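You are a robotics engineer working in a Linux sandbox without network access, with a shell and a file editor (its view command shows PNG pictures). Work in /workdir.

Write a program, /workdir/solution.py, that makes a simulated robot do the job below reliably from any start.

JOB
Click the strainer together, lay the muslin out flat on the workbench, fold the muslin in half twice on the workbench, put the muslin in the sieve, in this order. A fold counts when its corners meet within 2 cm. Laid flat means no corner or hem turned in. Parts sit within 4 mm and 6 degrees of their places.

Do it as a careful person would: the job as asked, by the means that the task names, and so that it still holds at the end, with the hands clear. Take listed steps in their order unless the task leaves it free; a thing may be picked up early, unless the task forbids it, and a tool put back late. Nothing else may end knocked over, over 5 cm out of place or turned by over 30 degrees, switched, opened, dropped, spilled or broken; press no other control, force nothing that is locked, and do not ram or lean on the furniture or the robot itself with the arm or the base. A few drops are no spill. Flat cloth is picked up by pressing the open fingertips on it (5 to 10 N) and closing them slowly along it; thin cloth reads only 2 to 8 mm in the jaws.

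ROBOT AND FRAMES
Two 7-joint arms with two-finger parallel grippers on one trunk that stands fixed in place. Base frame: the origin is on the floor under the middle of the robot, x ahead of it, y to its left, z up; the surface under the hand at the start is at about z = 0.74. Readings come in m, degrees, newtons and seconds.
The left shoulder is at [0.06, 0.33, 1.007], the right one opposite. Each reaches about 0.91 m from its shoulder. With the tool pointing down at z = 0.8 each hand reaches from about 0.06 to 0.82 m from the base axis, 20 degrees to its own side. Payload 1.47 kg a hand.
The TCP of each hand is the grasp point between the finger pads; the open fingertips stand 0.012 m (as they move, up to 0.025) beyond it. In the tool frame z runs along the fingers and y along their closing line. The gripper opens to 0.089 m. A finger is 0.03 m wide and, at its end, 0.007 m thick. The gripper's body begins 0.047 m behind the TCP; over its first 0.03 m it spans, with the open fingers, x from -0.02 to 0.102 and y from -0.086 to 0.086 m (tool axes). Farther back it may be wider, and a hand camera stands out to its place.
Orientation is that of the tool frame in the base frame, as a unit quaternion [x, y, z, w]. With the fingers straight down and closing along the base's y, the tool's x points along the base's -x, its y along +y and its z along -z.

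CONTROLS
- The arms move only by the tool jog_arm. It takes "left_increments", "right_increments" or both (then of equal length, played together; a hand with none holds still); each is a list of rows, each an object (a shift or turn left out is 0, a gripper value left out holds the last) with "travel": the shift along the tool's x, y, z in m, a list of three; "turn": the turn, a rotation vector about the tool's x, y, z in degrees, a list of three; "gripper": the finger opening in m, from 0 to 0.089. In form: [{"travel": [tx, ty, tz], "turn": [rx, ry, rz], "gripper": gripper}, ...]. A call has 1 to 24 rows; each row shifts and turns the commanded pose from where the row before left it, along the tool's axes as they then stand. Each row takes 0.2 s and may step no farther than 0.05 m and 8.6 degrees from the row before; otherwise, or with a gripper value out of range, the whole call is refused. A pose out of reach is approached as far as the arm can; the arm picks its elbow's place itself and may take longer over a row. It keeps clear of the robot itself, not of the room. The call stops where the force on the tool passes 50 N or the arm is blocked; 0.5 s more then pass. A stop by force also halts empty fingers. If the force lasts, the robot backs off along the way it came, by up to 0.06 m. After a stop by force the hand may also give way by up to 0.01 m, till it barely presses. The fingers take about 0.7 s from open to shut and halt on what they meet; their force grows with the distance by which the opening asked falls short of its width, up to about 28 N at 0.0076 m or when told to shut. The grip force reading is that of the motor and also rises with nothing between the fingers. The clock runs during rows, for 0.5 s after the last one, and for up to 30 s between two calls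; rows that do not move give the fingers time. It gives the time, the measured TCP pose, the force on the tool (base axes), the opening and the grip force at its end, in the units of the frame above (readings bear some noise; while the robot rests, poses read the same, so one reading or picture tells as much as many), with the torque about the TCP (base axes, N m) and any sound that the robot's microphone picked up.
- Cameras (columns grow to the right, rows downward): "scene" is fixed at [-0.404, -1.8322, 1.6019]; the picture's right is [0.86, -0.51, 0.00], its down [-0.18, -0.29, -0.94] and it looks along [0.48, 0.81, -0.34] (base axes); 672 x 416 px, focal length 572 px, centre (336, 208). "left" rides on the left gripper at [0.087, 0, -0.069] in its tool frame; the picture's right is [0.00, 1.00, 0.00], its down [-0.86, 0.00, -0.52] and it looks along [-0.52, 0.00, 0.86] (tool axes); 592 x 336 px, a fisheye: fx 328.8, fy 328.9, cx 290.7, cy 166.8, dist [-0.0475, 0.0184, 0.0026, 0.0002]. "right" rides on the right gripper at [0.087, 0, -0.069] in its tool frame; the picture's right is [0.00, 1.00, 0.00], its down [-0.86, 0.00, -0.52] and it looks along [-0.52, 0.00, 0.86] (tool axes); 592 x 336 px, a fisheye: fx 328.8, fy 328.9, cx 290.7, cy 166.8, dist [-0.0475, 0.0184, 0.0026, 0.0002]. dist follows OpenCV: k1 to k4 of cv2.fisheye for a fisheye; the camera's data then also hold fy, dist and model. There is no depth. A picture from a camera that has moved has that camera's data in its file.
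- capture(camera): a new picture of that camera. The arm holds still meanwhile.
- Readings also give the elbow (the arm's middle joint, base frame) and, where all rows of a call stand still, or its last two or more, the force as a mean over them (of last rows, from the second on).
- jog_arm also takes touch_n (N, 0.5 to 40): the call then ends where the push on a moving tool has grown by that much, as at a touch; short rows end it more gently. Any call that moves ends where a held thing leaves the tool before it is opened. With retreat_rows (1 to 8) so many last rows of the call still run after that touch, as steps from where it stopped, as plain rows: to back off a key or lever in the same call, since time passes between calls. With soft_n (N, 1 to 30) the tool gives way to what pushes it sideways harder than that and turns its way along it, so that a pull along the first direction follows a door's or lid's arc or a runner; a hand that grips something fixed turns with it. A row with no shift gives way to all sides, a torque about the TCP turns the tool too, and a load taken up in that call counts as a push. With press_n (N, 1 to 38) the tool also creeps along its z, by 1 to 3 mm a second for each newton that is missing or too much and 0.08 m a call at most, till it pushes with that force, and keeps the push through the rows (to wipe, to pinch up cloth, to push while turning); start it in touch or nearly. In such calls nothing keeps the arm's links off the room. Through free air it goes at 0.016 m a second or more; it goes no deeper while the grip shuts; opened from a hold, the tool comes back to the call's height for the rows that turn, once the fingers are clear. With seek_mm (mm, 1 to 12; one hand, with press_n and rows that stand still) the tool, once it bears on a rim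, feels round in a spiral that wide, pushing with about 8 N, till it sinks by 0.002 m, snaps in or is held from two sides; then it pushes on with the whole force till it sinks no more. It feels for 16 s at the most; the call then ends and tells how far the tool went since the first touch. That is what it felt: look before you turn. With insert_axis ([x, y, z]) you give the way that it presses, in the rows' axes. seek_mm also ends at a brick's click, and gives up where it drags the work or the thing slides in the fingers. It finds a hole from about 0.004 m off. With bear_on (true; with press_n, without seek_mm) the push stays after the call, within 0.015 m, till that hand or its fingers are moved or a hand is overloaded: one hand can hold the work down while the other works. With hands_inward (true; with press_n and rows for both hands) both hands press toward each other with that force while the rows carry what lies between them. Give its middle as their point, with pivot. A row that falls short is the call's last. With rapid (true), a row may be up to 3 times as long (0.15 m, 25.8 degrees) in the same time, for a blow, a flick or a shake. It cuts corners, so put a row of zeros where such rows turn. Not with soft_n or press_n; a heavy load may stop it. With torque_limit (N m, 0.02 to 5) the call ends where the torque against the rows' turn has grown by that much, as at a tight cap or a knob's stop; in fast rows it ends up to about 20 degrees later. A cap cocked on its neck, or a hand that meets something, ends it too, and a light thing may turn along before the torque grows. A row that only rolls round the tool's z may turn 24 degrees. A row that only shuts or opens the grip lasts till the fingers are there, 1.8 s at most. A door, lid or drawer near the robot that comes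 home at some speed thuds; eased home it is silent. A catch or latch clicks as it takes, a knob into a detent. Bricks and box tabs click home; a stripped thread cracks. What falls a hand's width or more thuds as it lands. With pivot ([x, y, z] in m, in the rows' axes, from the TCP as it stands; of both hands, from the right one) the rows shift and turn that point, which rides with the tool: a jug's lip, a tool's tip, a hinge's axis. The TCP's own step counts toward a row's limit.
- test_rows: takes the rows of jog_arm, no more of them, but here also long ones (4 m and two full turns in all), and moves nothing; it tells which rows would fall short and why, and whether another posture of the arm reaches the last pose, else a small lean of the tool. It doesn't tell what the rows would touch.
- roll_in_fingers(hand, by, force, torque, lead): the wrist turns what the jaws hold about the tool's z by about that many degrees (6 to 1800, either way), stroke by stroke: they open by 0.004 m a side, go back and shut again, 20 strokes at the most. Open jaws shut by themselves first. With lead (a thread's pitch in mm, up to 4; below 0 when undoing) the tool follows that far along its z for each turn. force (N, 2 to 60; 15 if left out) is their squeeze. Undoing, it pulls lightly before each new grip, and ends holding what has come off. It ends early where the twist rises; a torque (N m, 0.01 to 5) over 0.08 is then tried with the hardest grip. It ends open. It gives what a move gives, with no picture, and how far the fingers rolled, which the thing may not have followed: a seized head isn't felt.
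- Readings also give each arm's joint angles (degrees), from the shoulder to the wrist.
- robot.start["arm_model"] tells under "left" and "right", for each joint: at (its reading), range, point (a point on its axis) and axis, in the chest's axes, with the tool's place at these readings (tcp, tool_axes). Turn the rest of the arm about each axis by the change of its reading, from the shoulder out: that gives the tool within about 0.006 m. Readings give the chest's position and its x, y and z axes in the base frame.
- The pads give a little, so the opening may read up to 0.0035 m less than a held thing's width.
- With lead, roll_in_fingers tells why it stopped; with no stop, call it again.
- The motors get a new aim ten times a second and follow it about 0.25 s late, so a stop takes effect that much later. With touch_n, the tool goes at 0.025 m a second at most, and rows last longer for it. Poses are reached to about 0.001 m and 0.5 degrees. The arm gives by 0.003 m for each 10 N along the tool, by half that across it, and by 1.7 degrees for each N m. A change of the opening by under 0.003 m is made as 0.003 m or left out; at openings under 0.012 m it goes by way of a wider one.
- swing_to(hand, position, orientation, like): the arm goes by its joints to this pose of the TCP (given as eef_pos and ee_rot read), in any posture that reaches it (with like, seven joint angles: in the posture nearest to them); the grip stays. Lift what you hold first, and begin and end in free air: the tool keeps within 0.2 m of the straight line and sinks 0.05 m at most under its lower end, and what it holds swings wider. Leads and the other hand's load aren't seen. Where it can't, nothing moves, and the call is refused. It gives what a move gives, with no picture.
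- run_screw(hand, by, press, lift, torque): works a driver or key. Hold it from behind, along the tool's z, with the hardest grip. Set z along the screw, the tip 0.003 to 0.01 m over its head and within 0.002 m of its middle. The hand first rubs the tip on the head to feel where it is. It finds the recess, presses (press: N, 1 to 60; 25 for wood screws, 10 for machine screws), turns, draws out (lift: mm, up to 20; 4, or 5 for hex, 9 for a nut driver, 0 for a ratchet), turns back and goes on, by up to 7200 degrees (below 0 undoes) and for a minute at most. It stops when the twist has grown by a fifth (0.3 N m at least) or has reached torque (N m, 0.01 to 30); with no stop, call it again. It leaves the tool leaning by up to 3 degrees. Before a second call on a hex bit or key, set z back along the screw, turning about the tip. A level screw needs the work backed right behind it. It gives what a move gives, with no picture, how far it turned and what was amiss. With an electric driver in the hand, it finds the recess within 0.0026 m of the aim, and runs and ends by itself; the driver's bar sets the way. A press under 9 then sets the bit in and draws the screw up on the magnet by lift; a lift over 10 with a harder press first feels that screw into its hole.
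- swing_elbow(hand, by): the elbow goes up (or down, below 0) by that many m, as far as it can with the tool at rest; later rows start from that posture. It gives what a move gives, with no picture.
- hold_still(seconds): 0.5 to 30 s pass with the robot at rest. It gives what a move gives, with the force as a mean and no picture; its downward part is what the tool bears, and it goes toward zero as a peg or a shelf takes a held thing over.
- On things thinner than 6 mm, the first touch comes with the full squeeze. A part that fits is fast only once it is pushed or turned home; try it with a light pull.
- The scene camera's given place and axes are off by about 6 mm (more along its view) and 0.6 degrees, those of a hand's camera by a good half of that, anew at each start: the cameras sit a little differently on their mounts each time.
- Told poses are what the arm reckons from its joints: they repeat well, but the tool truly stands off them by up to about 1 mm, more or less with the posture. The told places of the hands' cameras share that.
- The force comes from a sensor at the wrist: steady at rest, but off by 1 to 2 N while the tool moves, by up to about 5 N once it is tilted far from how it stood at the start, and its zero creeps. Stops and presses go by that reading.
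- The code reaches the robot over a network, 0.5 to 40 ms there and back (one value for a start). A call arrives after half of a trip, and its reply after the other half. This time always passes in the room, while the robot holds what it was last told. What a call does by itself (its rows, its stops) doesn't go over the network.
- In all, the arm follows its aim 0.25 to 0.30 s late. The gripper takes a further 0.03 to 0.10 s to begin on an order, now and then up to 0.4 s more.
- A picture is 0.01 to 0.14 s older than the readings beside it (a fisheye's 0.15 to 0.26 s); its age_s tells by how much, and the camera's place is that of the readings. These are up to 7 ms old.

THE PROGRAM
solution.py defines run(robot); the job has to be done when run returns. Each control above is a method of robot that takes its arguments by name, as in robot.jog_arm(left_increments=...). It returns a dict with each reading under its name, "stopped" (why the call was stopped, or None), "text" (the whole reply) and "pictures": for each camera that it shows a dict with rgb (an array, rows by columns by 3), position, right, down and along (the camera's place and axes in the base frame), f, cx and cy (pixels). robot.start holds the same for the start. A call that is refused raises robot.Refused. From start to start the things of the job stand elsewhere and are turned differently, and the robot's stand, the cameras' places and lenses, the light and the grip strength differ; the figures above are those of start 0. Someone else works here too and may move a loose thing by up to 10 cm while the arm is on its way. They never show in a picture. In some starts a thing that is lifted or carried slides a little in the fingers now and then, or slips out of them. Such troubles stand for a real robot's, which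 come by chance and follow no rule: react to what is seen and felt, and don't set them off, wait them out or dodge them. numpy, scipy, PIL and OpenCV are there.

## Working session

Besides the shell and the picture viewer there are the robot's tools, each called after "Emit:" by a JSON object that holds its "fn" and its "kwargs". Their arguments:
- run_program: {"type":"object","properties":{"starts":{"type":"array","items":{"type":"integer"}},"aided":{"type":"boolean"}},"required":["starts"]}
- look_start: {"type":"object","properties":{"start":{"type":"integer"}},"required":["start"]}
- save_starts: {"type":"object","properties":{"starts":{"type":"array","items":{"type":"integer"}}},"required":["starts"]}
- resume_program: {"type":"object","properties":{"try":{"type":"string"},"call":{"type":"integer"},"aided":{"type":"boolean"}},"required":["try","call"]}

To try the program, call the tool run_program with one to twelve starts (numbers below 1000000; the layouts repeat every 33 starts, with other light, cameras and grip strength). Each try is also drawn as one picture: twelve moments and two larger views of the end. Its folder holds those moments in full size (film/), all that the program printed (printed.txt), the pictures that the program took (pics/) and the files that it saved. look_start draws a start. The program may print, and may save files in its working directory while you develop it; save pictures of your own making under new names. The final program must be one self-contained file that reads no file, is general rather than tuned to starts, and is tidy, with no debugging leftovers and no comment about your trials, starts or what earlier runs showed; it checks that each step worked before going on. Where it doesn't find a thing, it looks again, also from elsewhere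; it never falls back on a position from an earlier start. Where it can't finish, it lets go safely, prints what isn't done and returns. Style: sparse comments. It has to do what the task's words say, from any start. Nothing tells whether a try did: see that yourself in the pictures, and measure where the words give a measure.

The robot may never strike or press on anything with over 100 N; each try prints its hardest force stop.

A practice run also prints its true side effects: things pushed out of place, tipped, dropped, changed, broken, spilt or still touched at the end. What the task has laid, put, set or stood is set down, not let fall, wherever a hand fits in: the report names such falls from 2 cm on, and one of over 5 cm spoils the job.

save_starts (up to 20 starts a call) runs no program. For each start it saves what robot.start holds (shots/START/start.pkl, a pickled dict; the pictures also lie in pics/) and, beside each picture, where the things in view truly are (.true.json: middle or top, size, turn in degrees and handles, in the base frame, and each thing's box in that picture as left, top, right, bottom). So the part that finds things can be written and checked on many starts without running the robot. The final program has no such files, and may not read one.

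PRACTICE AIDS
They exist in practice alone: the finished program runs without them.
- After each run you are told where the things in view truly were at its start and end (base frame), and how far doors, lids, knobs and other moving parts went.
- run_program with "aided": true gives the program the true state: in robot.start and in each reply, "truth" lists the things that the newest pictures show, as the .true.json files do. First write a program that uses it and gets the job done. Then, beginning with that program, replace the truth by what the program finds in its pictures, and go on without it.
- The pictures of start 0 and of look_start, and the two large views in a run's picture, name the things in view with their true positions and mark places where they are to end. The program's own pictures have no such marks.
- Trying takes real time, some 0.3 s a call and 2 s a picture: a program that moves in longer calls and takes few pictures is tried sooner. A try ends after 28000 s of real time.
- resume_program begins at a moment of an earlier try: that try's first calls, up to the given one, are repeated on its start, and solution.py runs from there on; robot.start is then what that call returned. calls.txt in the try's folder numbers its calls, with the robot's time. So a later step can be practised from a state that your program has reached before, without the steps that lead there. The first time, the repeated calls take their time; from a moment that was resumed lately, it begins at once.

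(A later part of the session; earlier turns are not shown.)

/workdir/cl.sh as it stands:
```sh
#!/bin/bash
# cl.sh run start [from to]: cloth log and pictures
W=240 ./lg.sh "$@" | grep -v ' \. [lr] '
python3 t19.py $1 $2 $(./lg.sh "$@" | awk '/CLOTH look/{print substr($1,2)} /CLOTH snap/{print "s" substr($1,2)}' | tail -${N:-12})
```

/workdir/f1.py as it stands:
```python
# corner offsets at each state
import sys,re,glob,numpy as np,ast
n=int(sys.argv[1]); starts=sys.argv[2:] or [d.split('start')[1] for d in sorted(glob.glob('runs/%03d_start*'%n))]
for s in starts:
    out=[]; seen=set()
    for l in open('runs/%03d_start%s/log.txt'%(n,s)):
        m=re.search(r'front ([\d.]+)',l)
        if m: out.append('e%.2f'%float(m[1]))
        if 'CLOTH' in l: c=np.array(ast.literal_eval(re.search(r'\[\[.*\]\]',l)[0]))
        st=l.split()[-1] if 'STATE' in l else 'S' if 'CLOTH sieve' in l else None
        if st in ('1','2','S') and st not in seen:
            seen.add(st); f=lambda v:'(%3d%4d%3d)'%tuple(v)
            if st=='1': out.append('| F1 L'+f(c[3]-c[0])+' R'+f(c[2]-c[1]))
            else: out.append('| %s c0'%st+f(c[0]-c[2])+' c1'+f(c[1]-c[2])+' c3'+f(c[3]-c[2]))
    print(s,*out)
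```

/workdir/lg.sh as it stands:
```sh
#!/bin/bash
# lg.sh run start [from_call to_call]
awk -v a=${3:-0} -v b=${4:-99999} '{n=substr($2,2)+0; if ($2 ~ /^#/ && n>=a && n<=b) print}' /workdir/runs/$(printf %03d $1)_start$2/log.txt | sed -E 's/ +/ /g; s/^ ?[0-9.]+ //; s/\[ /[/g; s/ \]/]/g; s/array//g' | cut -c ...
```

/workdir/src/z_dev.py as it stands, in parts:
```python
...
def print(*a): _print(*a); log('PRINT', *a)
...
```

Emit:
{"fn": "run_program", "kwargs": {"starts": [168,184,173,176,193,186,191,180,174,177,197,167], "aided": true}}

```text
start 168: the program ran to its end; ended at 887 s after 492 calls; force stops 0; side effects: none; picture: runs/074_start168/film.png
truly, at the start (base frame, m): catch basin middle [0.479, -0.273, 0.758], turned -87.0 degrees; mesh tray middle [0.651, 0.402, 0.773], turned 78.0 degrees; drain plug middle [0.355, 0.357, 0.757], turned -61.0 degrees; stand leg middle [0.456, 0.464, 0.79], turned 0.0 degrees; stand leg middle [0.359, 0.22, 0.781], turned 165.0 degrees; stand leg middle [0.51, 0.236, 0.79], turned 153.0 degrees; stand leg middle [0.356, 0.44, 0.751], turned -93.0 degrees; muslin middle [0.71, -0.287, 0.761], its own corners [[0.803, -0.225, 0.741], [0.767, -0.337, 0.741], [0.716, -0.436, 0.758], [0.587, -0.213, 0.766]], 34% lying open; workbench top [0.73, 0.3, 0.74], turned -90.0 degrees; sieve top [0.651, 0.402, 0.767], turned 78.0 degrees; strainer board middle [0.576, 0.352, 0.751], turned -94.0 degrees
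truly, at the end (base frame, m): catch basin middle [0.432, -0.359, 0.758], turned -90.0 degrees; mesh tray middle [0.432, -0.36, 0.84], turned 0.0 degrees; stand leg middle [0.35, -0.277, 0.787], turned -45.0 degrees; stand leg middle [0.35, -0.441, 0.787], turned 108.0 degrees; stand leg middle [0.514, -0.277, 0.787], turned 70.0 degrees; muslin middle [0.452, -0.004, 0.742], its own corners [[0.534, 0.157, 0.741], [0.529, 0.161, 0.741], [0.534, -0.171, 0.741], [0.492, -0.173, 0.757]], 50% lying open; workbench top [0.73, 0.3, 0.74], turned -90.0 degrees; sieve top [0.432, -0.36, 0.835], turned -90.0 degrees; strainer board middle [0.576, 0.352, 0.751], turned -94.0 degrees
EXC AssertionError()

start 184: the program ran to its end; ended at 945 s after 557 calls; force stops 0; side effects: none; picture: runs/074_start184/film.png
truly, at the start (base frame, m): catch basin middle [0.48, -0.321, 0.758], turned -89.0 degrees; mesh tray middle [0.645, 0.272, 0.773], turned -98.0 degrees; drain plug middle [0.361, 0.417, 0.757], turned -50.0 degrees; stand leg middle [0.444, 0.417, 0.79], turned -126.0 degrees; stand leg middle [0.453, 0.331, 0.79], turned 116.0 degrees; stand leg middle [0.442, 0.167, 0.781], turned -161.0 degrees; stand leg middle [0.4, 0.255, 0.79], turned -88.0 degrees; muslin middle [0.711, -0.337, 0.761], its own corners [[0.803, -0.274, 0.741], [0.767, -0.387, 0.741], [0.716, -0.485, 0.761], [0.59, -0.268, 0.756]], 33% lying open; workbench top [0.73, 0.25, 0.74], turned -90.0 degrees; sieve top [0.645, 0.272, 0.767], turned -98.0 degrees; strainer board middle [0.562, 0.322, 0.751], turned -93.0 degrees
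truly, at the end (base frame, m): catch basin middle [0.479, -0.375, 0.758], turned -90.0 degrees; mesh tray middle [0.48, -0.375, 0.84], turned -90.0 degrees; stand leg middle [0.561, -0.293, 0.787], turned -171.0 degrees; stand leg middle [0.397, -0.293, 0.787], turned 86.0 degrees; muslin middle [0.486, -0.374, 0.837], its own corners [[0.399, -0.306, 0.842], [0.411, -0.294, 0.835], [0.415, -0.291, 0.836], [0.421, -0.316, 0.837]], 27% lying open; workbench top [0.73, 0.25, 0.74], turned -90.0 degrees; sieve top [0.48, -0.375, 0.835], turned -90.0 degrees; strainer board middle [0.562, 0.322, 0.751], turned -93.0 degrees
trying again: the muslin is not in the fingers

start 173: the program ran to its end; ended at 775 s after 457 calls; force stops 0; side effects: none; picture: runs/074_start173/film.png
truly, at the start (base frame, m): catch basin middle [0.418, -0.318, 0.758], turned -91.0 degrees; mesh tray middle [0.597, 0.481, 0.769], turned 101.0 degrees; drain plug middle [0.315, 0.401, 0.757], turned 113.0 degrees; stand leg middle [0.413, 0.404, 0.79], turned 127.0 degrees; stand leg middle [0.426, 0.482, 0.79], turned -163.0 degrees; stand leg middle [0.373, 0.299, 0.79], turned -151.0 degrees; stand leg middle [0.434, 0.355, 0.79], turned -74.0 degrees; muslin middle [0.661, -0.287, 0.759], its own corners [[0.753, -0.225, 0.741], [0.717, -0.337, 0.741], [0.664, -0.439, 0.755], [0.531, -0.222, 0.743]], 34% lying open; workbench top [0.68, 0.3, 0.74], turned -90.0 degrees; sieve top [0.597, 0.481, 0.764], turned 101.0 degrees; strainer board middle [0.529, 0.379, 0.751], turned -87.0 degrees
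truly, at the end (base frame, m): catch basin middle [0.477, -0.325, 0.758], turned -90.0 degrees; mesh tray middle [0.478, -0.325, 0.84], turned 90.0 degrees; stand leg middle [0.395, -0.243, 0.787], turned 82.0 degrees; stand leg middle [0.559, -0.243, 0.787], turned 153.0 degrees; stand leg middle [0.395, -0.407, 0.787], turned 165.0 degrees; stand leg middle [0.559, -0.407, 0.787], turned -118.0 degrees; muslin middle [0.483, -0.327, 0.837], its own corners [[0.399, -0.259, 0.837], [0.41, -0.252, 0.835], [0.407, -0.248, 0.836], [0.401, -0.254, 0.836]], 27% lying open; workbench top [0.68, 0.3, 0.74], turned -90.0 degrees; sieve top [0.478, -0.325, 0.835], turned -90.0 degrees; strainer board middle [0.529, 0.379, 0.751], turned -87.0 degrees

start 176: the program ran to its end; ended at 765 s after 456 calls; force stops 0; side effects: none; picture: runs/074_start176/film.png
truly, at the start (base frame, m): catch basin middle [0.412, -0.185, 0.758], turned -89.0 degrees; mesh tray middle [0.575, 0.268, 0.769], turned -128.0 degrees; drain plug middle [0.314, 0.524, 0.757], turned 176.0 degrees; stand leg middle [0.53, 0.513, 0.79], turned -172.0 degrees; stand leg middle [0.526, 0.457, 0.79], turned 34.0 degrees; stand leg middle [0.371, 0.354, 0.79], turned 149.0 degrees; stand leg middle [0.379, 0.3, 0.79], turned -90.0 degrees; muslin middle [0.661, -0.237, 0.759], its own corners [[0.753, -0.175, 0.741], [0.717, -0.287, 0.741], [0.667, -0.389, 0.753], [0.53, -0.171, 0.742]], 35% lying open; workbench top [0.68, 0.35, 0.74], turned -90.0 degrees; sieve top [0.575, 0.268, 0.764], turned -128.0 degrees; strainer board middle [0.505, 0.405, 0.751], turned -90.0 degrees
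truly, at the end (base frame, m): catch basin middle [0.48, -0.272, 0.758], turned -90.0 degrees; mesh tray middle [0.481, -0.272, 0.84], turned 180.0 degrees; stand leg middle [0.562, -0.191, 0.787], turned 143.0 degrees; stand leg middle [0.398, -0.19, 0.787], turned -27.0 degrees; stand leg middle [0.562, -0.355, 0.787], turned 104.0 degrees; stand leg middle [0.398, -0.354, 0.787], turned -135.0 degrees; muslin middle [0.481, -0.277, 0.837], its own corners [[0.4, -0.205, 0.838], [0.408, -0.202, 0.835], [0.404, -0.196, 0.836], [0.405, -0.201, 0.838]], 27% lying open; workbench top [0.68, 0.35, 0.74], turned -90.0 degrees; sieve top [0.481, -0.272, 0.835], turned -90.0 degrees; strainer board middle [0.505, 0.405, 0.751], turned -90.0 degrees

start 193: the program ran to its end; ended at 815 s after 481 calls; force stops 0; side effects: none; picture: runs/074_start193/film.png
truly, at the start (base frame, m): catch basin middle [0.424, -0.279, 0.758], turned -93.0 degrees; mesh tray middle [0.597, 0.301, 0.773], turned 102.0 degrees; drain plug middle [0.306, 0.343, 0.757], turned 75.0 degrees; stand leg middle [0.296, 0.378, 0.751], turned 99.0 degrees; stand leg middle [0.431, 0.45, 0.79], turned -152.0 degrees; stand leg middle [0.392, 0.296, 0.79], turned 57.0 degrees; stand leg middle [0.45, 0.263, 0.79], turned -24.0 degrees; muslin middle [0.66, -0.287, 0.76], its own corners [[0.753, -0.225, 0.741], [0.717, -0.337, 0.741], [0.666, -0.437, 0.758], [0.538, -0.224, 0.762]], 34% lying open; workbench top [0.68, 0.3, 0.74], turned -90.0 degrees; sieve top [0.597, 0.301, 0.767], turned 102.0 degrees; strainer board middle [0.534, 0.348, 0.751], turned -82.0 degrees
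truly, at the end (base frame, m): catch basin middle [0.477, -0.324, 0.758], turned -90.0 degrees; mesh tray middle [0.478, -0.324, 0.84], turned 90.0 degrees; stand leg middle [0.558, -0.241, 0.787], turned 40.0 degrees; stand leg middle [0.394, -0.242, 0.787], turned 148.0 degrees; stand leg middle [0.395, -0.406, 0.787], turned -68.0 degrees; muslin middle [0.484, -0.327, 0.837], its own corners [[0.399, -0.261, 0.837], [0.411, -0.252, 0.835], [0.406, -0.248, 0.836], [0.405, -0.253, 0.838]], 27% lying open; workbench top [0.68, 0.3, 0.74], turned -90.0 degrees; sieve top [0.478, -0.324, 0.835], turned -90.0 degrees; strainer board middle [0.534, 0.348, 0.751], turned -82.0 degrees

start 186: the program ran to its end; ended at 839 s after 489 calls; force stops 0; side effects: none; picture: runs/074_start186/film.png
truly, at the start (base frame, m): catch basin middle [0.515, -0.327, 0.758], turned -91.0 degrees; mesh tray middle [0.694, 0.223, 0.769], turned -72.0 degrees; drain plug middle [0.608, 0.429, 0.766], turned 39.0 degrees; stand leg middle [0.409, 0.174, 0.781], turned 94.0 degrees; stand leg middle [0.67, 0.396, 0.79], turned 77.0 degrees; stand leg middle [0.498, 0.195, 0.79], turned -143.0 degrees; stand leg middle [0.531, 0.442, 0.781], turned -53.0 degrees; muslin middle [0.761, -0.338, 0.759], its own corners [[0.853, -0.275, 0.741], [0.817, -0.387, 0.741], [0.767, -0.489, 0.753], [0.63, -0.272, 0.742]], 35% lying open; workbench top [0.78, 0.25, 0.74], turned -90.0 degrees; sieve top [0.694, 0.223, 0.764], turned -72.0 degrees; strainer board middle [0.605, 0.305, 0.751], turned -90.0 degrees
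truly, at the end (base frame, m): catch basin middle [0.502, -0.375, 0.758], turned -90.0 degrees; mesh tray middle [0.503, -0.374, 0.84], turned -90.0 degrees; stand leg middle [0.419, -0.293, 0.787], turned 33.0 degrees; stand leg middle [0.583, -0.292, 0.787], turned -98.0 degrees; muslin middle [0.507, -0.376, 0.837], its own corners [[0.427, -0.304, 0.838], [0.435, -0.298, 0.835], [0.432, -0.295, 0.836], [0.432, -0.3, 0.837]], 27% lying open; workbench top [0.78, 0.25, 0.74], turned -90.0 degrees; sieve top [0.503, -0.374, 0.835], turned -90.0 degrees; strainer board middle [0.605, 0.305, 0.751], turned -90.0 degrees

start 191: the program ran to its end; ended at 879 s after 529 calls; force stops 0; side effects: none; picture: runs/074_start191/film.png
truly, at the start (base frame, m): catch basin middle [0.478, -0.178, 0.758], turned -86.0 degrees; mesh tray middle [0.661, 0.483, 0.773], turned 173.0 degrees; drain plug middle [0.363, 0.382, 0.757], turned -67.0 degrees; stand leg middle [0.365, 0.544, 0.781], turned 167.0 degrees; stand leg middle [0.409, 0.462, 0.79], turned 56.0 degrees; stand leg middle [0.502, 0.323, 0.79], turned -69.0 degrees; stand leg middle [0.495, 0.416, 0.79], turned 134.0 degrees; muslin middle [0.711, -0.237, 0.761], its own corners [[0.803, -0.175, 0.741], [0.767, -0.287, 0.741], [0.715, -0.388, 0.755], [0.588, -0.166, 0.754]], 33% lying open; workbench top [0.73, 0.35, 0.74], turned -90.0 degrees; sieve top [0.661, 0.483, 0.767], turned 173.0 degrees; strainer board middle [0.585, 0.44, 0.751], turned -81.0 degrees
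truly, at the end (base frame, m): catch basin middle [0.48, -0.274, 0.758], turned -90.0 degrees; mesh tray middle [0.481, -0.273, 0.84], turned 90.0 degrees; stand leg middle [0.562, -0.192, 0.787], turned 102.0 degrees; stand leg middle [0.398, -0.191, 0.787], turned -4.0 degrees; muslin middle [0.485, -0.279, 0.837], its own corners [[0.404, -0.205, 0.836], [0.414, -0.205, 0.835], [0.41, -0.2, 0.836], [0.411, -0.2, 0.837]], 27% lying open; workbench top [0.73, 0.35, 0.74], turned -90.0 degrees; sieve top [0.481, -0.273, 0.835], turned -90.0 degrees; strainer board middle [0.585, 0.44, 0.751], turned -81.0 degrees
trying again: the plug is not in the fingers

start 180: the program ran to its end; ended at 752 s after 458 calls; force stops 0; side effects: none; picture: runs/074_start180/film.png
truly, at the start (base frame, m): catch basin middle [0.417, -0.297, 0.758], turned -87.0 degrees; mesh tray middle [0.601, 0.312, 0.773], turned -83.0 degrees; drain plug middle [0.423, 0.393, 0.757], turned 174.0 degrees; stand leg middle [0.339, 0.306, 0.79], turned 75.0 degrees; stand leg middle [0.355, 0.115, 0.781], turned -6.0 degrees; stand leg middle [0.41, 0.252, 0.79], turned 51.0 degrees; stand leg middle [0.413, 0.332, 0.79], turned 52.0 degrees; muslin middle [0.661, -0.388, 0.759], its own corners [[0.753, -0.326, 0.741], [0.717, -0.437, 0.741], [0.665, -0.538, 0.757], [0.531, -0.317, 0.742]], 35% lying open; workbench top [0.68, 0.2, 0.74], turned -90.0 degrees; sieve top [0.601, 0.312, 0.767], turned -83.0 degrees; strainer board middle [0.505, 0.255, 0.751], turned -90.0 degrees
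truly, at the end (base frame, m): catch basin middle [0.479, -0.423, 0.758], turned -90.0 degrees; mesh tray middle [0.48, -0.423, 0.84], turned -90.0 degrees; stand leg middle [0.397, -0.341, 0.787], turned 29.0 degrees; stand leg middle [0.561, -0.34, 0.787], turned 23.0 degrees; muslin middle [0.484, -0.426, 0.837], its own corners [[0.406, -0.35, 0.837], [0.415, -0.346, 0.835], [0.413, -0.342, 0.836], [0.411, -0.346, 0.838]], 27% lying open; workbench top [0.68, 0.2, 0.74], turned -90.0 degrees; sieve top [0.48, -0.423, 0.835], turned -90.0 degrees; strainer board middle [0.505, 0.255, 0.751], turned -90.0 degrees

start 174: the program ran to its end; ended at 741 s after 457 calls; force stops 0; side effects: none; picture: runs/074_start174/film.png
truly, at the start (base frame, m): catch basin middle [0.369, -0.297, 0.758], turned -91.0 degrees; mesh tray middle [0.507, 0.458, 0.769], turned -100.0 degrees; drain plug middle [0.298, 0.296, 0.766], turned -138.0 degrees; stand leg middle [0.399, 0.246, 0.79], turned 129.0 degrees; stand leg middle [0.388, 0.289, 0.79], turned 115.0 degrees; stand leg middle [0.324, 0.494, 0.781], turned -28.0 degrees; stand leg middle [0.471, 0.292, 0.79], turned -115.0 degrees; muslin middle [0.611, -0.288, 0.76], its own corners [[0.703, -0.225, 0.741], [0.667, -0.337, 0.741], [0.613, -0.439, 0.756], [0.481, -0.223, 0.746]], 34% lying open; workbench top [0.63, 0.3, 0.74], turned -90.0 degrees; sieve top [0.507, 0.458, 0.764], turned -100.0 degrees; strainer board middle [0.455, 0.355, 0.751], turned -90.0 degrees; strainer leaflet middle [0.812, 0.192, 0.873], turned -76.0 degrees
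truly, at the end (base frame, m): catch basin middle [0.48, -0.323, 0.758], turned -90.0 degrees; mesh tray middle [0.481, -0.323, 0.84], turned -180.0 degrees; drain plug middle [0.48, -0.323, 0.763], turned -166.0 degrees; stand leg middle [0.398, -0.405, 0.787], turned 85.0 degrees; stand leg middle [0.562, -0.405, 0.787], turned 86.0 degrees; stand leg middle [0.561, -0.241, 0.787], turned -87.0 degrees; stand leg middle [0.397, -0.241, 0.787], turned -159.0 degrees; muslin middle [0.489, -0.327, 0.837], its own corners [[0.408, -0.254, 0.837], [0.415, -0.252, 0.835], [0.415, -0.248, 0.836], [0.411, -0.249, 0.836]], 26% lying open; sieve top [0.481, -0.323, 0.835], turned -90.0 degrees; strainer board middle [0.455, 0.355, 0.751], turned -90.0 degrees

start 177: the program ran to its end; ended at 1164 s after 691 calls; force stops 0; side effects: none; picture: runs/074_start177/film.png
truly, at the start (base frame, m): catch basin middle [0.419, -0.261, 0.758], turned -84.0 degrees; mesh tray middle [0.564, 0.269, 0.769], turned -99.0 degrees; drain plug middle [0.293, 0.352, 0.753], turned 94.0 degrees; stand leg middle [0.425, 0.453, 0.79], turned 41.0 degrees; stand leg middle [0.473, 0.457, 0.79], turned -19.0 degrees; stand leg middle [0.374, 0.542, 0.781], turned 126.0 degrees; stand leg middle [0.375, 0.43, 0.79], turned -6.0 degrees; muslin middle [0.661, -0.238, 0.759], its own corners [[0.753, -0.175, 0.741], [0.717, -0.287, 0.741], [0.668, -0.389, 0.752], [0.53, -0.172, 0.742]], 35% lying open; workbench top [0.68, 0.35, 0.74], turned -90.0 degrees; sieve top [0.564, 0.269, 0.764], turned -99.0 degrees; strainer board middle [0.505, 0.405, 0.751], turned -90.0 degrees
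truly, at the end (base frame, m): catch basin middle [0.479, -0.276, 0.758], turned -90.0 degrees; mesh tray middle [0.48, -0.276, 0.84], turned -90.0 degrees; stand leg middle [0.397, -0.194, 0.787], turned 52.0 degrees; stand leg middle [0.561, -0.193, 0.787], turned -92.0 degrees; muslin middle [0.484, -0.281, 0.837], its own corners [[0.405, -0.21, 0.837], [0.414, -0.205, 0.835], [0.411, -0.199, 0.836], [0.408, -0.204, 0.837]], 27% lying open; workbench top [0.68, 0.35, 0.74], turned -90.0 degrees; sieve top [0.48, -0.276, 0.835], turned -90.0 degrees; strainer board middle [0.505, 0.405, 0.751], turned -90.0 degrees
trying again: stopped in row 11 (left hand): the held thing left the tool; the commanded pose is now the measured one
trying again: stopped in row 20 (left hand): the held thing left the tool; the commanded pose is now the measured one

start 197: the program ran to its end; ended at 767 s after 457 calls; force stops 0; side effects: none; picture: runs/074_start197/film.png
truly, at the start (base frame, m): catch basin middle [0.366, -0.158, 0.758], turned -90.0 degrees; mesh tray middle [0.55, 0.393, 0.769], turned 75.0 degrees; drain plug middle [0.298, 0.494, 0.766], turned 126.0 degrees; stand leg middle [0.347, 0.444, 0.79], turned -93.0 degrees; stand leg middle [0.271, 0.593, 0.781], turned 58.0 degrees; stand leg middle [0.348, 0.324, 0.79], turned 3.0 degrees; stand leg middle [0.319, 0.398, 0.79], turned 39.0 degrees; muslin middle [0.611, -0.188, 0.759], its own corners [[0.703, -0.125, 0.741], [0.667, -0.237, 0.741], [0.618, -0.339, 0.752], [0.48, -0.121, 0.742]], 35% lying open; workbench top [0.63, 0.4, 0.74], turned -90.0 degrees; sieve top [0.549, 0.394, 0.764], turned 75.0 degrees; strainer board middle [0.453, 0.439, 0.751], turned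 -90.0 degrees
truly, at the end (base frame, m): catch basin middle [0.478, -0.222, 0.758], turned -90.0 degrees; mesh tray middle [0.479, -0.222, 0.84], turned 0.0 degrees; stand leg middle [0.396, -0.14, 0.787], turned -153.0 degrees; stand leg middle [0.56, -0.14, 0.787], turned -17.0 degrees; stand leg middle [0.396, -0.304, 0.787], turned -57.0 degrees; stand leg middle [0.56, -0.304, 0.787], turned -22.0 degrees; muslin middle [0.489, -0.223, 0.838], its own corners [[0.4, -0.16, 0.838], [0.414, -0.148, 0.835], [0.405, -0.15, 0.836], [0.409, -0.151, 0.837]], 26% lying open; workbench top [0.63, 0.4, 0.74], turned -90.0 degrees; sieve top [0.479, -0.222, 0.835], turned -90.0 degrees; strainer board middle [0.453, 0.439, 0.751], turned -90.0 degrees

start 167: the program ran to its end; ended at 782 s after 463 calls; force stops 0; side effects: none; picture: runs/074_start167/film.png
truly, at the start (base frame, m): catch basin middle [0.521, -0.144, 0.758], turned -83.0 degrees; mesh tray middle [0.713, 0.388, 0.769], turned 89.0 degrees; drain plug middle [0.631, 0.539, 0.766], turned -17.0 degrees; stand leg middle [0.542, 0.548, 0.79], turned -2.0 degrees; stand leg middle [0.571, 0.461, 0.79], turned 177.0 degrees; stand leg middle [0.398, 0.591, 0.751], turned -90.0 degrees; stand leg middle [0.411, 0.385, 0.781], turned 101.0 degrees; muslin middle [0.761, -0.187, 0.76], its own corners [[0.853, -0.125, 0.741], [0.817, -0.237, 0.741], [0.764, -0.337, 0.76], [0.629, -0.119, 0.741]], 34% lying open; workbench top [0.78, 0.4, 0.74], turned -90.0 degrees; sieve top [0.713, 0.389, 0.764], turned 89.0 degrees
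truly, at the end (base frame, m): catch basin middle [0.503, -0.225, 0.758], turned -90.0 degrees; mesh tray middle [0.504, -0.224, 0.84], turned 90.0 degrees; stand leg middle [0.421, -0.143, 0.787], turned -63.0 degrees; stand leg middle [0.585, -0.307, 0.787], turned 131.0 degrees; stand leg middle [0.585, -0.143, 0.787], turned 125.0 degrees; stand leg middle [0.421, -0.307, 0.787], turned 40.0 degrees; muslin middle [0.508, -0.228, 0.837], its own corners [[0.431, -0.152, 0.838], [0.438, -0.153, 0.835], [0.435, -0.146, 0.836], [0.435, -0.145, 0.837]], 27% lying open; workbench top [0.78, 0.4, 0.74], turned -90.0 degrees; sieve top [0.504, -0.224, 0.835], turned -90.0 degrees; strainer board middle [0.629, 0.447, 0.751], turned -88.0 degrees
```

```bash
cd /workdir; python3 f1.py 74 | cut -c1-170; grep -h draped runs/074_start1{68,84,91}/log.txt; N=16 ./cl.sh 74 168 0 420 | grep -E 'CLOTH|STATE|hem|taut|PRINT|corners' | cut -c1-210
```

```text
167 e0.38 | F1 L( -1   1  1) R(  1  -9  1) | 2 c0(  1  -1  2) c1( -5  -4 -1) c3(  6  -3  0) | S c0( -4  -6  2) c1(  3  -7 -1) c3(  0   1  1)
168 e0.33
173 e0.28 | F1 L( -1   0  1) R(  2  -5  1) | 2 c0( -9   5  1) c1( -5  -4 -1) c3( -5   2  1) | S c0( -8 -11  1) c1(  3  -4 -1) c3( -6  -6  0)
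174 e0.23 | F1 L( -2  -2  1) R( -1  -6  0) | 2 c0( -4   5  2) c1( -6   0  0) c3( -2   1  1) | S c0( -7  -6  1) c1(  0  -4 -1) c3( -4  -1  0)
176 e0.28 | F1 L( -5  -1  1) R(  2  -4  1) | 2 c0( -3   1  2) c1( -3  -3 -1) c3(  0  -5  1) | S c0( -4  -9  2) c1(  4  -6 -1) c3(  1  -5  2)
177 e0.28 | F1 L( -2   3  0) R(  1  -8  1) | 2 c0( -8   2  2) c1( -5  -3 -1) c3( -5   0  2) | S c0( -6 -11  1) c1(  3  -6 -1) c3( -3  -5  1)
180 e0.28 | F1 L( -4  -1  1) R( -1  -6  0) | 2 c0( -3   5  1) c1( -4  -1 -1) c3( -2   1  1) | S c0( -7  -8  1) c1(  2  -4 -1) c3( -2  -4  2)
184 e0.33 | F1 L(  3  -3  2) R( -5  -2  0) | 2 c0(-11   6 13) c1( -2   5  0) c3(-11 -13  1) | S c0(-16 -15  6) c1( -4  -3 -1) c3(  6 -25  1)
186 e0.38 | F1 L( -4  -4  1) R(  2  -6  0) | 2 c0( -6   1  1) c1( -3  -5 -1) c3( -4  -4  1) | S c0( -5  -9  2) c1(  3  -3 -1) c3(  0  -5  1)
191 e0.33 | F1 L( -6  -1  1) R( -1  -5  1) | 2 c0( -1   2  2) c1( -3  -1 -1) c3(  2  -5  1) | S c0( -6  -5  0) c1(  4  -5 -1) c3(  1   0  1)
193 e0.28 | F1 L( -6   2  1) R(  5  -2  1) | 2 c0( -9   3  1) c1( -3  -5 -1) c3( -4  -3  1) | S c0( -7 -13  1) c1(  5  -4 -1) c3( -1  -5  2)
197 e0.23 | F1 L( -9   5  1) R(  8   0  1) | 2 c0(-10   2  1) c1(  2  -8  0) c3( -1  -8  2) | S c0( -5 -10  2) c1(  9   2 -1) c3(  4  -1  1)
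  53.2 #38 draped 3615 101
  99.2 #58 draped 3622 60
 147.0 #78 draped 3621 0
  52.9 #38 draped 3711 450
 102.8 #58 draped 3673 0
  54.9 #38 draped 3106 0
#42 CLOTH snap [[804, -224, 741], [767, -337, 741], [716, -437, 757], [587, -212, 777]] top 0.802 open 0.34 sides [119 113 260 220]
#44 CLOTH snap [[804, -224, 741], [767, -337, 741], [716, -437, 757], [587, -212, 777]] top 0.802 open 0.34 sides [119 113 260 220]
#62 CLOTH snap [[808, -240, 741], [776, -335, 741], [712, -438, 759], [586, -208, 779]] top 0.801 open 0.36 sides [100 123 263 227]
#64 CLOTH snap [[807, -246, 741], [778, -334, 741], [710, -437, 761], [588, -229, 744]] top 0.801 open 0.36 sides [93 125 242 220]
#298 CLOTH look [0.69 -0.288] [0.253 0.236] yaw 49.2 area 0.369 [23. 50. 58. 71.] [[807, -246, 741], [778, -334, 741], [715, -439, 755], [593, -224, 741]] top 0.801 open 0.38 sides [93 123 248 215]
#298 STATE None
#298 corners [([714, -440], 129, 0.07), ([790, -352], 109, 0.11), ([802, -220], -153, 0.25), ([588, -226], -48, 0.29), ([812, -302], -179, 0.34), ([568, -328], 18, 0.42)]
#310 CLOTH look [0.573 -0.006] [0.297 0.295] yaw 84.3 area 0.592 [20. 5. 141. 13.] [[715, -43, 741], [707, -151, 741], [446, -137, 741], [463, 153, 741]] top 0.773 open 0.58 sides [108 261 290 319]
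#310 STATE None
#310 corners [([414, -134], 41, 0.05), ([454, 152], -53, 0.08), ([716, -56], -175, 0.19), ([704, -146], 139, 0.17)]
#310 hem [0.454 0.152 0.74] [0.414 -0.134 0.74] -7.96175089100808 0.30796600247654665
#324 CLOTH before scoop [[629, 38, 741], [615, -163, 741], [353, -144, 741], [334, 146, 741]] top 0.765 open 0.69 sides [201 263 291 314]
#331 CLOTH snap [[628, 38, 741], [614, -162, 741], [349, -145, 741], [329, 141, 742]] top 0.765 open 0.69 sides [200 266 287 316]
#335 taut True 0.14429999999999998
#336 CLOTH snap [[591, 141, 779], [572, -159, 805], [571, -148, 1075], [566, 142, 1089]] top 1.103 open 0.09 sides [302 270 290 311]
#344 CLOTH look [0.513 0.003] [0.33 0.329] yaw -2.5 area 0.932 [18. 22. 10. 1.] [[686, 160, 741], [663, -168, 741], [348, -136, 741], [354, 148, 741]] top 0.769 open 0.91 sides [329 317 284 332]
#344 STATE None
#344 corners [([684, 160], -136, 0.03), ([354, 148], -20, 0.05), ([348, -134], 9, 0.09), ([662, -164], 133, 0.11)]
#344 hem [0.684 0.16 0.74] [0.354 0.148 0.74] -87.91743472026914 0.18440413480157541
#354 taut True 0.1333
#355 CLOTH snap [[575, 153, 1113], [582, 143, 815], [572, -164, 821], [553, -153, 1091]] top 1.113 open 0.13 sides [298 307 271 308]
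#363 CLOTH look [0.461 -0.024] [0.335 0.269] yaw 87.4 area 0.746 [17. 38. 10. 2.] [[294, 143, 701], [597, 131, 741], [571, -197, 741], [320, -155, 673]] top 0.757 open 0.77 sides [306 329 263 300]
#377 CLOTH look [0.489 -0.019] [0.337 0.333] yaw -4.5 area 0.943 [27. 0. 11. 12.] [[336, 156, 754], [662, 130, 741], [635, -199, 741], [328, -165, 760]] top 0.76 open 0.95 sides [327 330 309 321]
#389 CLOTH look [0.553 -0.019] [0.337 0.333] yaw -4.6 area 0.975 [14. 4. 10. 10.] [[401, 157, 754], [726, 130, 741], [700, -199, 741], [388, -164, 758]] top 0.758 open 0.95 sides [326 330 314 321]
#389 STATE 0
#401 CLOTH look [0.495 -0.008] [0.334 0.324] yaw 89.5 area 0.954 [8. 7. 11. 0.] [[325, 158, 755], [651, 152, 741], [650, -177, 741], [336, -166, 746]] top 0.757 open 0.95 sides [326 329 314 324]
#404 CLOTH before scoop [[325, 158, 755], [651, 152, 741], [650, -177, 741], [336, -166, 746]] top 0.757 open 0.95 sides [326 329 314 324]
#411 CLOTH snap [[329, 160, 753], [651, 152, 741], [650, -177, 741], [331, -164, 753]] top 0.757 open 0.95 sides [322 329 319 324]
#415 CLOTH snap [[640, 154, 760], [651, 153, 741], [651, -177, 741], [628, -174, 755]] top 0.792 open 0.5 sides [22 330 27 328]
```

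View /workdir/tmp/a.png

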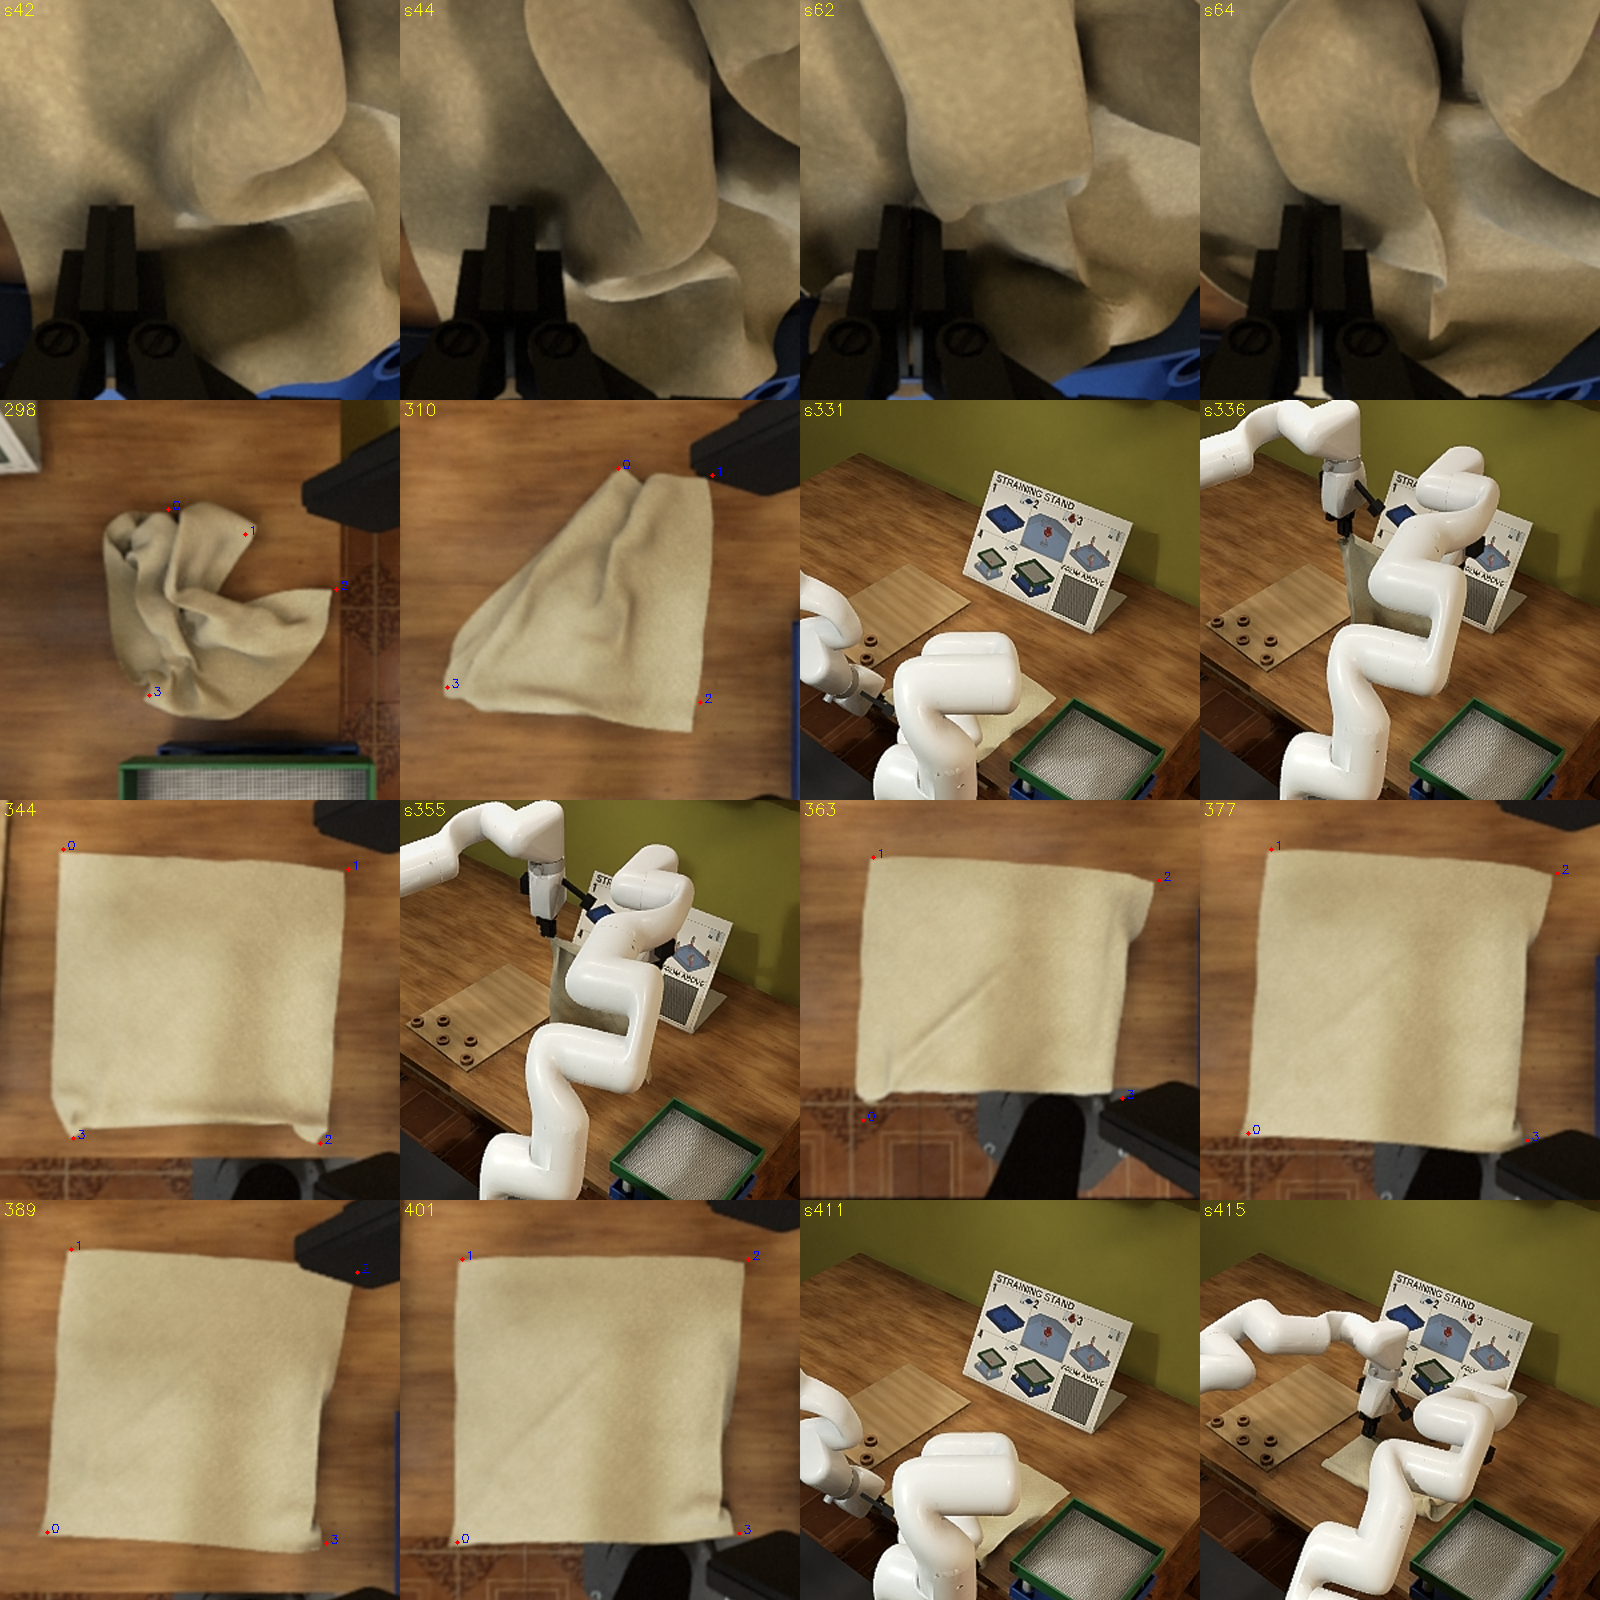

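```bash
cd /workdir; for d in runs/0{64,68,74}_*; do echo -n "${d:5} "; grep -m1 ' hem ' $d/log.txt | python3 -c "
import sys,re,numpy as np
for l in sys.stdin:
    v=[float(x) for x in re.findall(r'-?\d+\.\d*',l.split('hem')[1])]; print('len %.3f askew %.0f doubt %.2f'%(np.hypot(v[0]-v[3],v[1]-v[4]),v[6],v[7]),end=' ')"; grep -o 'STATE .' $d/log.txt | cut -c7 | tr -d '\n'; echo; done | column -c 160; N=12 ./cl.sh 74 184 60 440 | grep -E 'CLOTH|STATE|hem|taut|PRINT' | cut -c1-210
```

```text
#275 CLOTH look [0.715 -0.354] [0.243 0.192] yaw 36.0 area 0.277 [20. 40. 59. 58.] [[805, -273, 741], [767, -387, 741], [692, -486, 769], [612, -316, 741]] top 0.801 open 0.28 sides [120 127 190 198]
#275 STATE None
#287 CLOTH look [0.569 0.039] [0.267 0.266] yaw -1.7 area 0.434 [2. 18. 12. 132.] [[700, -35, 741], [690, -94, 741], [428, -88, 741], [468, 153, 741]] top 0.778 open 0.45 sides [60 262 244 299]
#287 STATE None
#287 hem [0.696 -0.032 0.74] [0.51 0.174 0.74] -137.92072152100036 0.9057765122136949
#298 CLOTH look [0.547 0.015] [0.285 0.261] yaw -74.2 area 0.473 [49. 101. 2. 17.] [[700, -34, 741], [695, -92, 741], [458, -156, 744], [454, 116, 741]] top 0.78 open 0.48 sides [58 246 272 288]
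#298 STATE None
#298 hem [0.44 0.12 0.74] [0.46 -0.156 0.74] 4.144623741104283 0.5837652776347446
#312 CLOTH before scoop [[635, 45, 741], [647, -54, 741], [325, -139, 741], [339, 134, 741]] top 0.776 open 0.65 sides [100 333 273 309]
#319 CLOTH snap [[628, 54, 741], [641, -56, 741], [326, -135, 757], [328, 135, 740]] top 0.777 open 0.64 sides [111 325 271 311]
#323 taut True 0.14885
#324 CLOTH snap [[602, 159, 777], [578, -125, 773], [582, -146, 1106], [566, 138, 1083]] top 1.109 open 0.06 sides [285 334 285 309]
#332 CLOTH look [0.527 0.024] [0.334 0.325] yaw 2.7 area 0.964 [2. 33. 7. 12.] [[686, 191, 743], [696, -125, 741], [365, -146, 741], [359, 144, 741]] top 0.757 open 0.96 sides [316 332 290 330]
#332 STATE None
#332 hem [0.37 -0.146 0.74] [0.696 -0.126 0.74] 93.51067843026732 0.12136580166735567
#332 hem [0.696 -0.126 0.74] [0.686 0.182 0.74] -178.14040066125443 0.17689833648145847
#338 PRINT trying again: the muslin is not in the fingers
#356 CLOTH look [0.537 0.027] [0.329 0.329] yaw 5.7 area 0.925 [1. 12. 2. 26.] [[685, 189, 761], [716, -118, 741], [386, -153, 741], [367, 176, 746]] top 0.766 open 0.92 sides [309 332 330 319]
#356 STATE None
#356 hem [0.368 0.176 0.74] [0.39 -0.152 0.74] 3.8372621173276684 0.11598926460117776
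#370 CLOTH before scoop [[654, 172, 743], [658, -160, 741], [322, -162, 741], [323, 163, 746]] top 0.749 open 0.97 sides [332 336 325 331]
#377 CLOTH snap [[653, 171, 743], [656, -162, 741], [326, -160, 758], [330, 164, 754]] top 0.758 open 0.98 sides [333 330 324 323]
#381 taut True 0.1442
#382 CLOTH snap [[593, 162, 765], [585, -168, 768], [582, -166, 1105], [582, 170, 1100]] top 1.105 open 0.04 sides [330 337 336 335]
#390 CLOTH look [0.536 0.001] [0.336 0.334] yaw 0.0 area 1.008 [3. 3. 3. 2.] [[702, 169, 743], [702, -165, 741], [366, -165, 741], [367, 168, 743]] top 0.749 open 0.99 sides [334 336 333 335]
#390 STATE 0
#402 CLOTH look [0.496 0.001] [0.334 0.324] yaw -90.0 area 0.984 [0. 4. 0. 4.] [[656, 168, 743], [657, -166, 741], [320, -165, 740], [321, 166, 743]] top 0.748 open 0.98 sides [334 337 331 335]
#405 CLOTH before scoop [[656, 168, 743], [657, -166, 741], [320, -165, 740], [321, 166, 743]] top 0.748 open 0.98 sides [334 337 331 335]
#412 CLOTH snap [[654, 168, 743], [655, -166, 741], [325, -164, 759], [325, 164, 758]] top 0.759 open 0.98 sides [334 330 328 329]
#416 CLOTH snap [[659, 167, 743], [652, -166, 741], [636, -167, 766], [648, 165, 768]] top 0.768 open 0.51 sides [333 30 332 27]
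#423 CLOTH look [0.573 0.001] [0.336 0.168] yaw 87.9 area 0.507 [6. 3. 4. 4.] [[659, 167, 741], [652, -166, 741], [647, -168, 741], [662, 164, 743]] top 0.753 open 0.51 sides [333 5 332 5]
#423 STATE 1
#434 CLOTH look [0.539 -0.001] [0.334 0.166] yaw 0.0 area 0.503 [2. 6. 6. 3.] [[374, 82, 741], [703, 86, 741], [706, 81, 741], [377, 84, 744]] top 0.754 open 0.5 sides [329 6 329 5]bash: column: command not found
```

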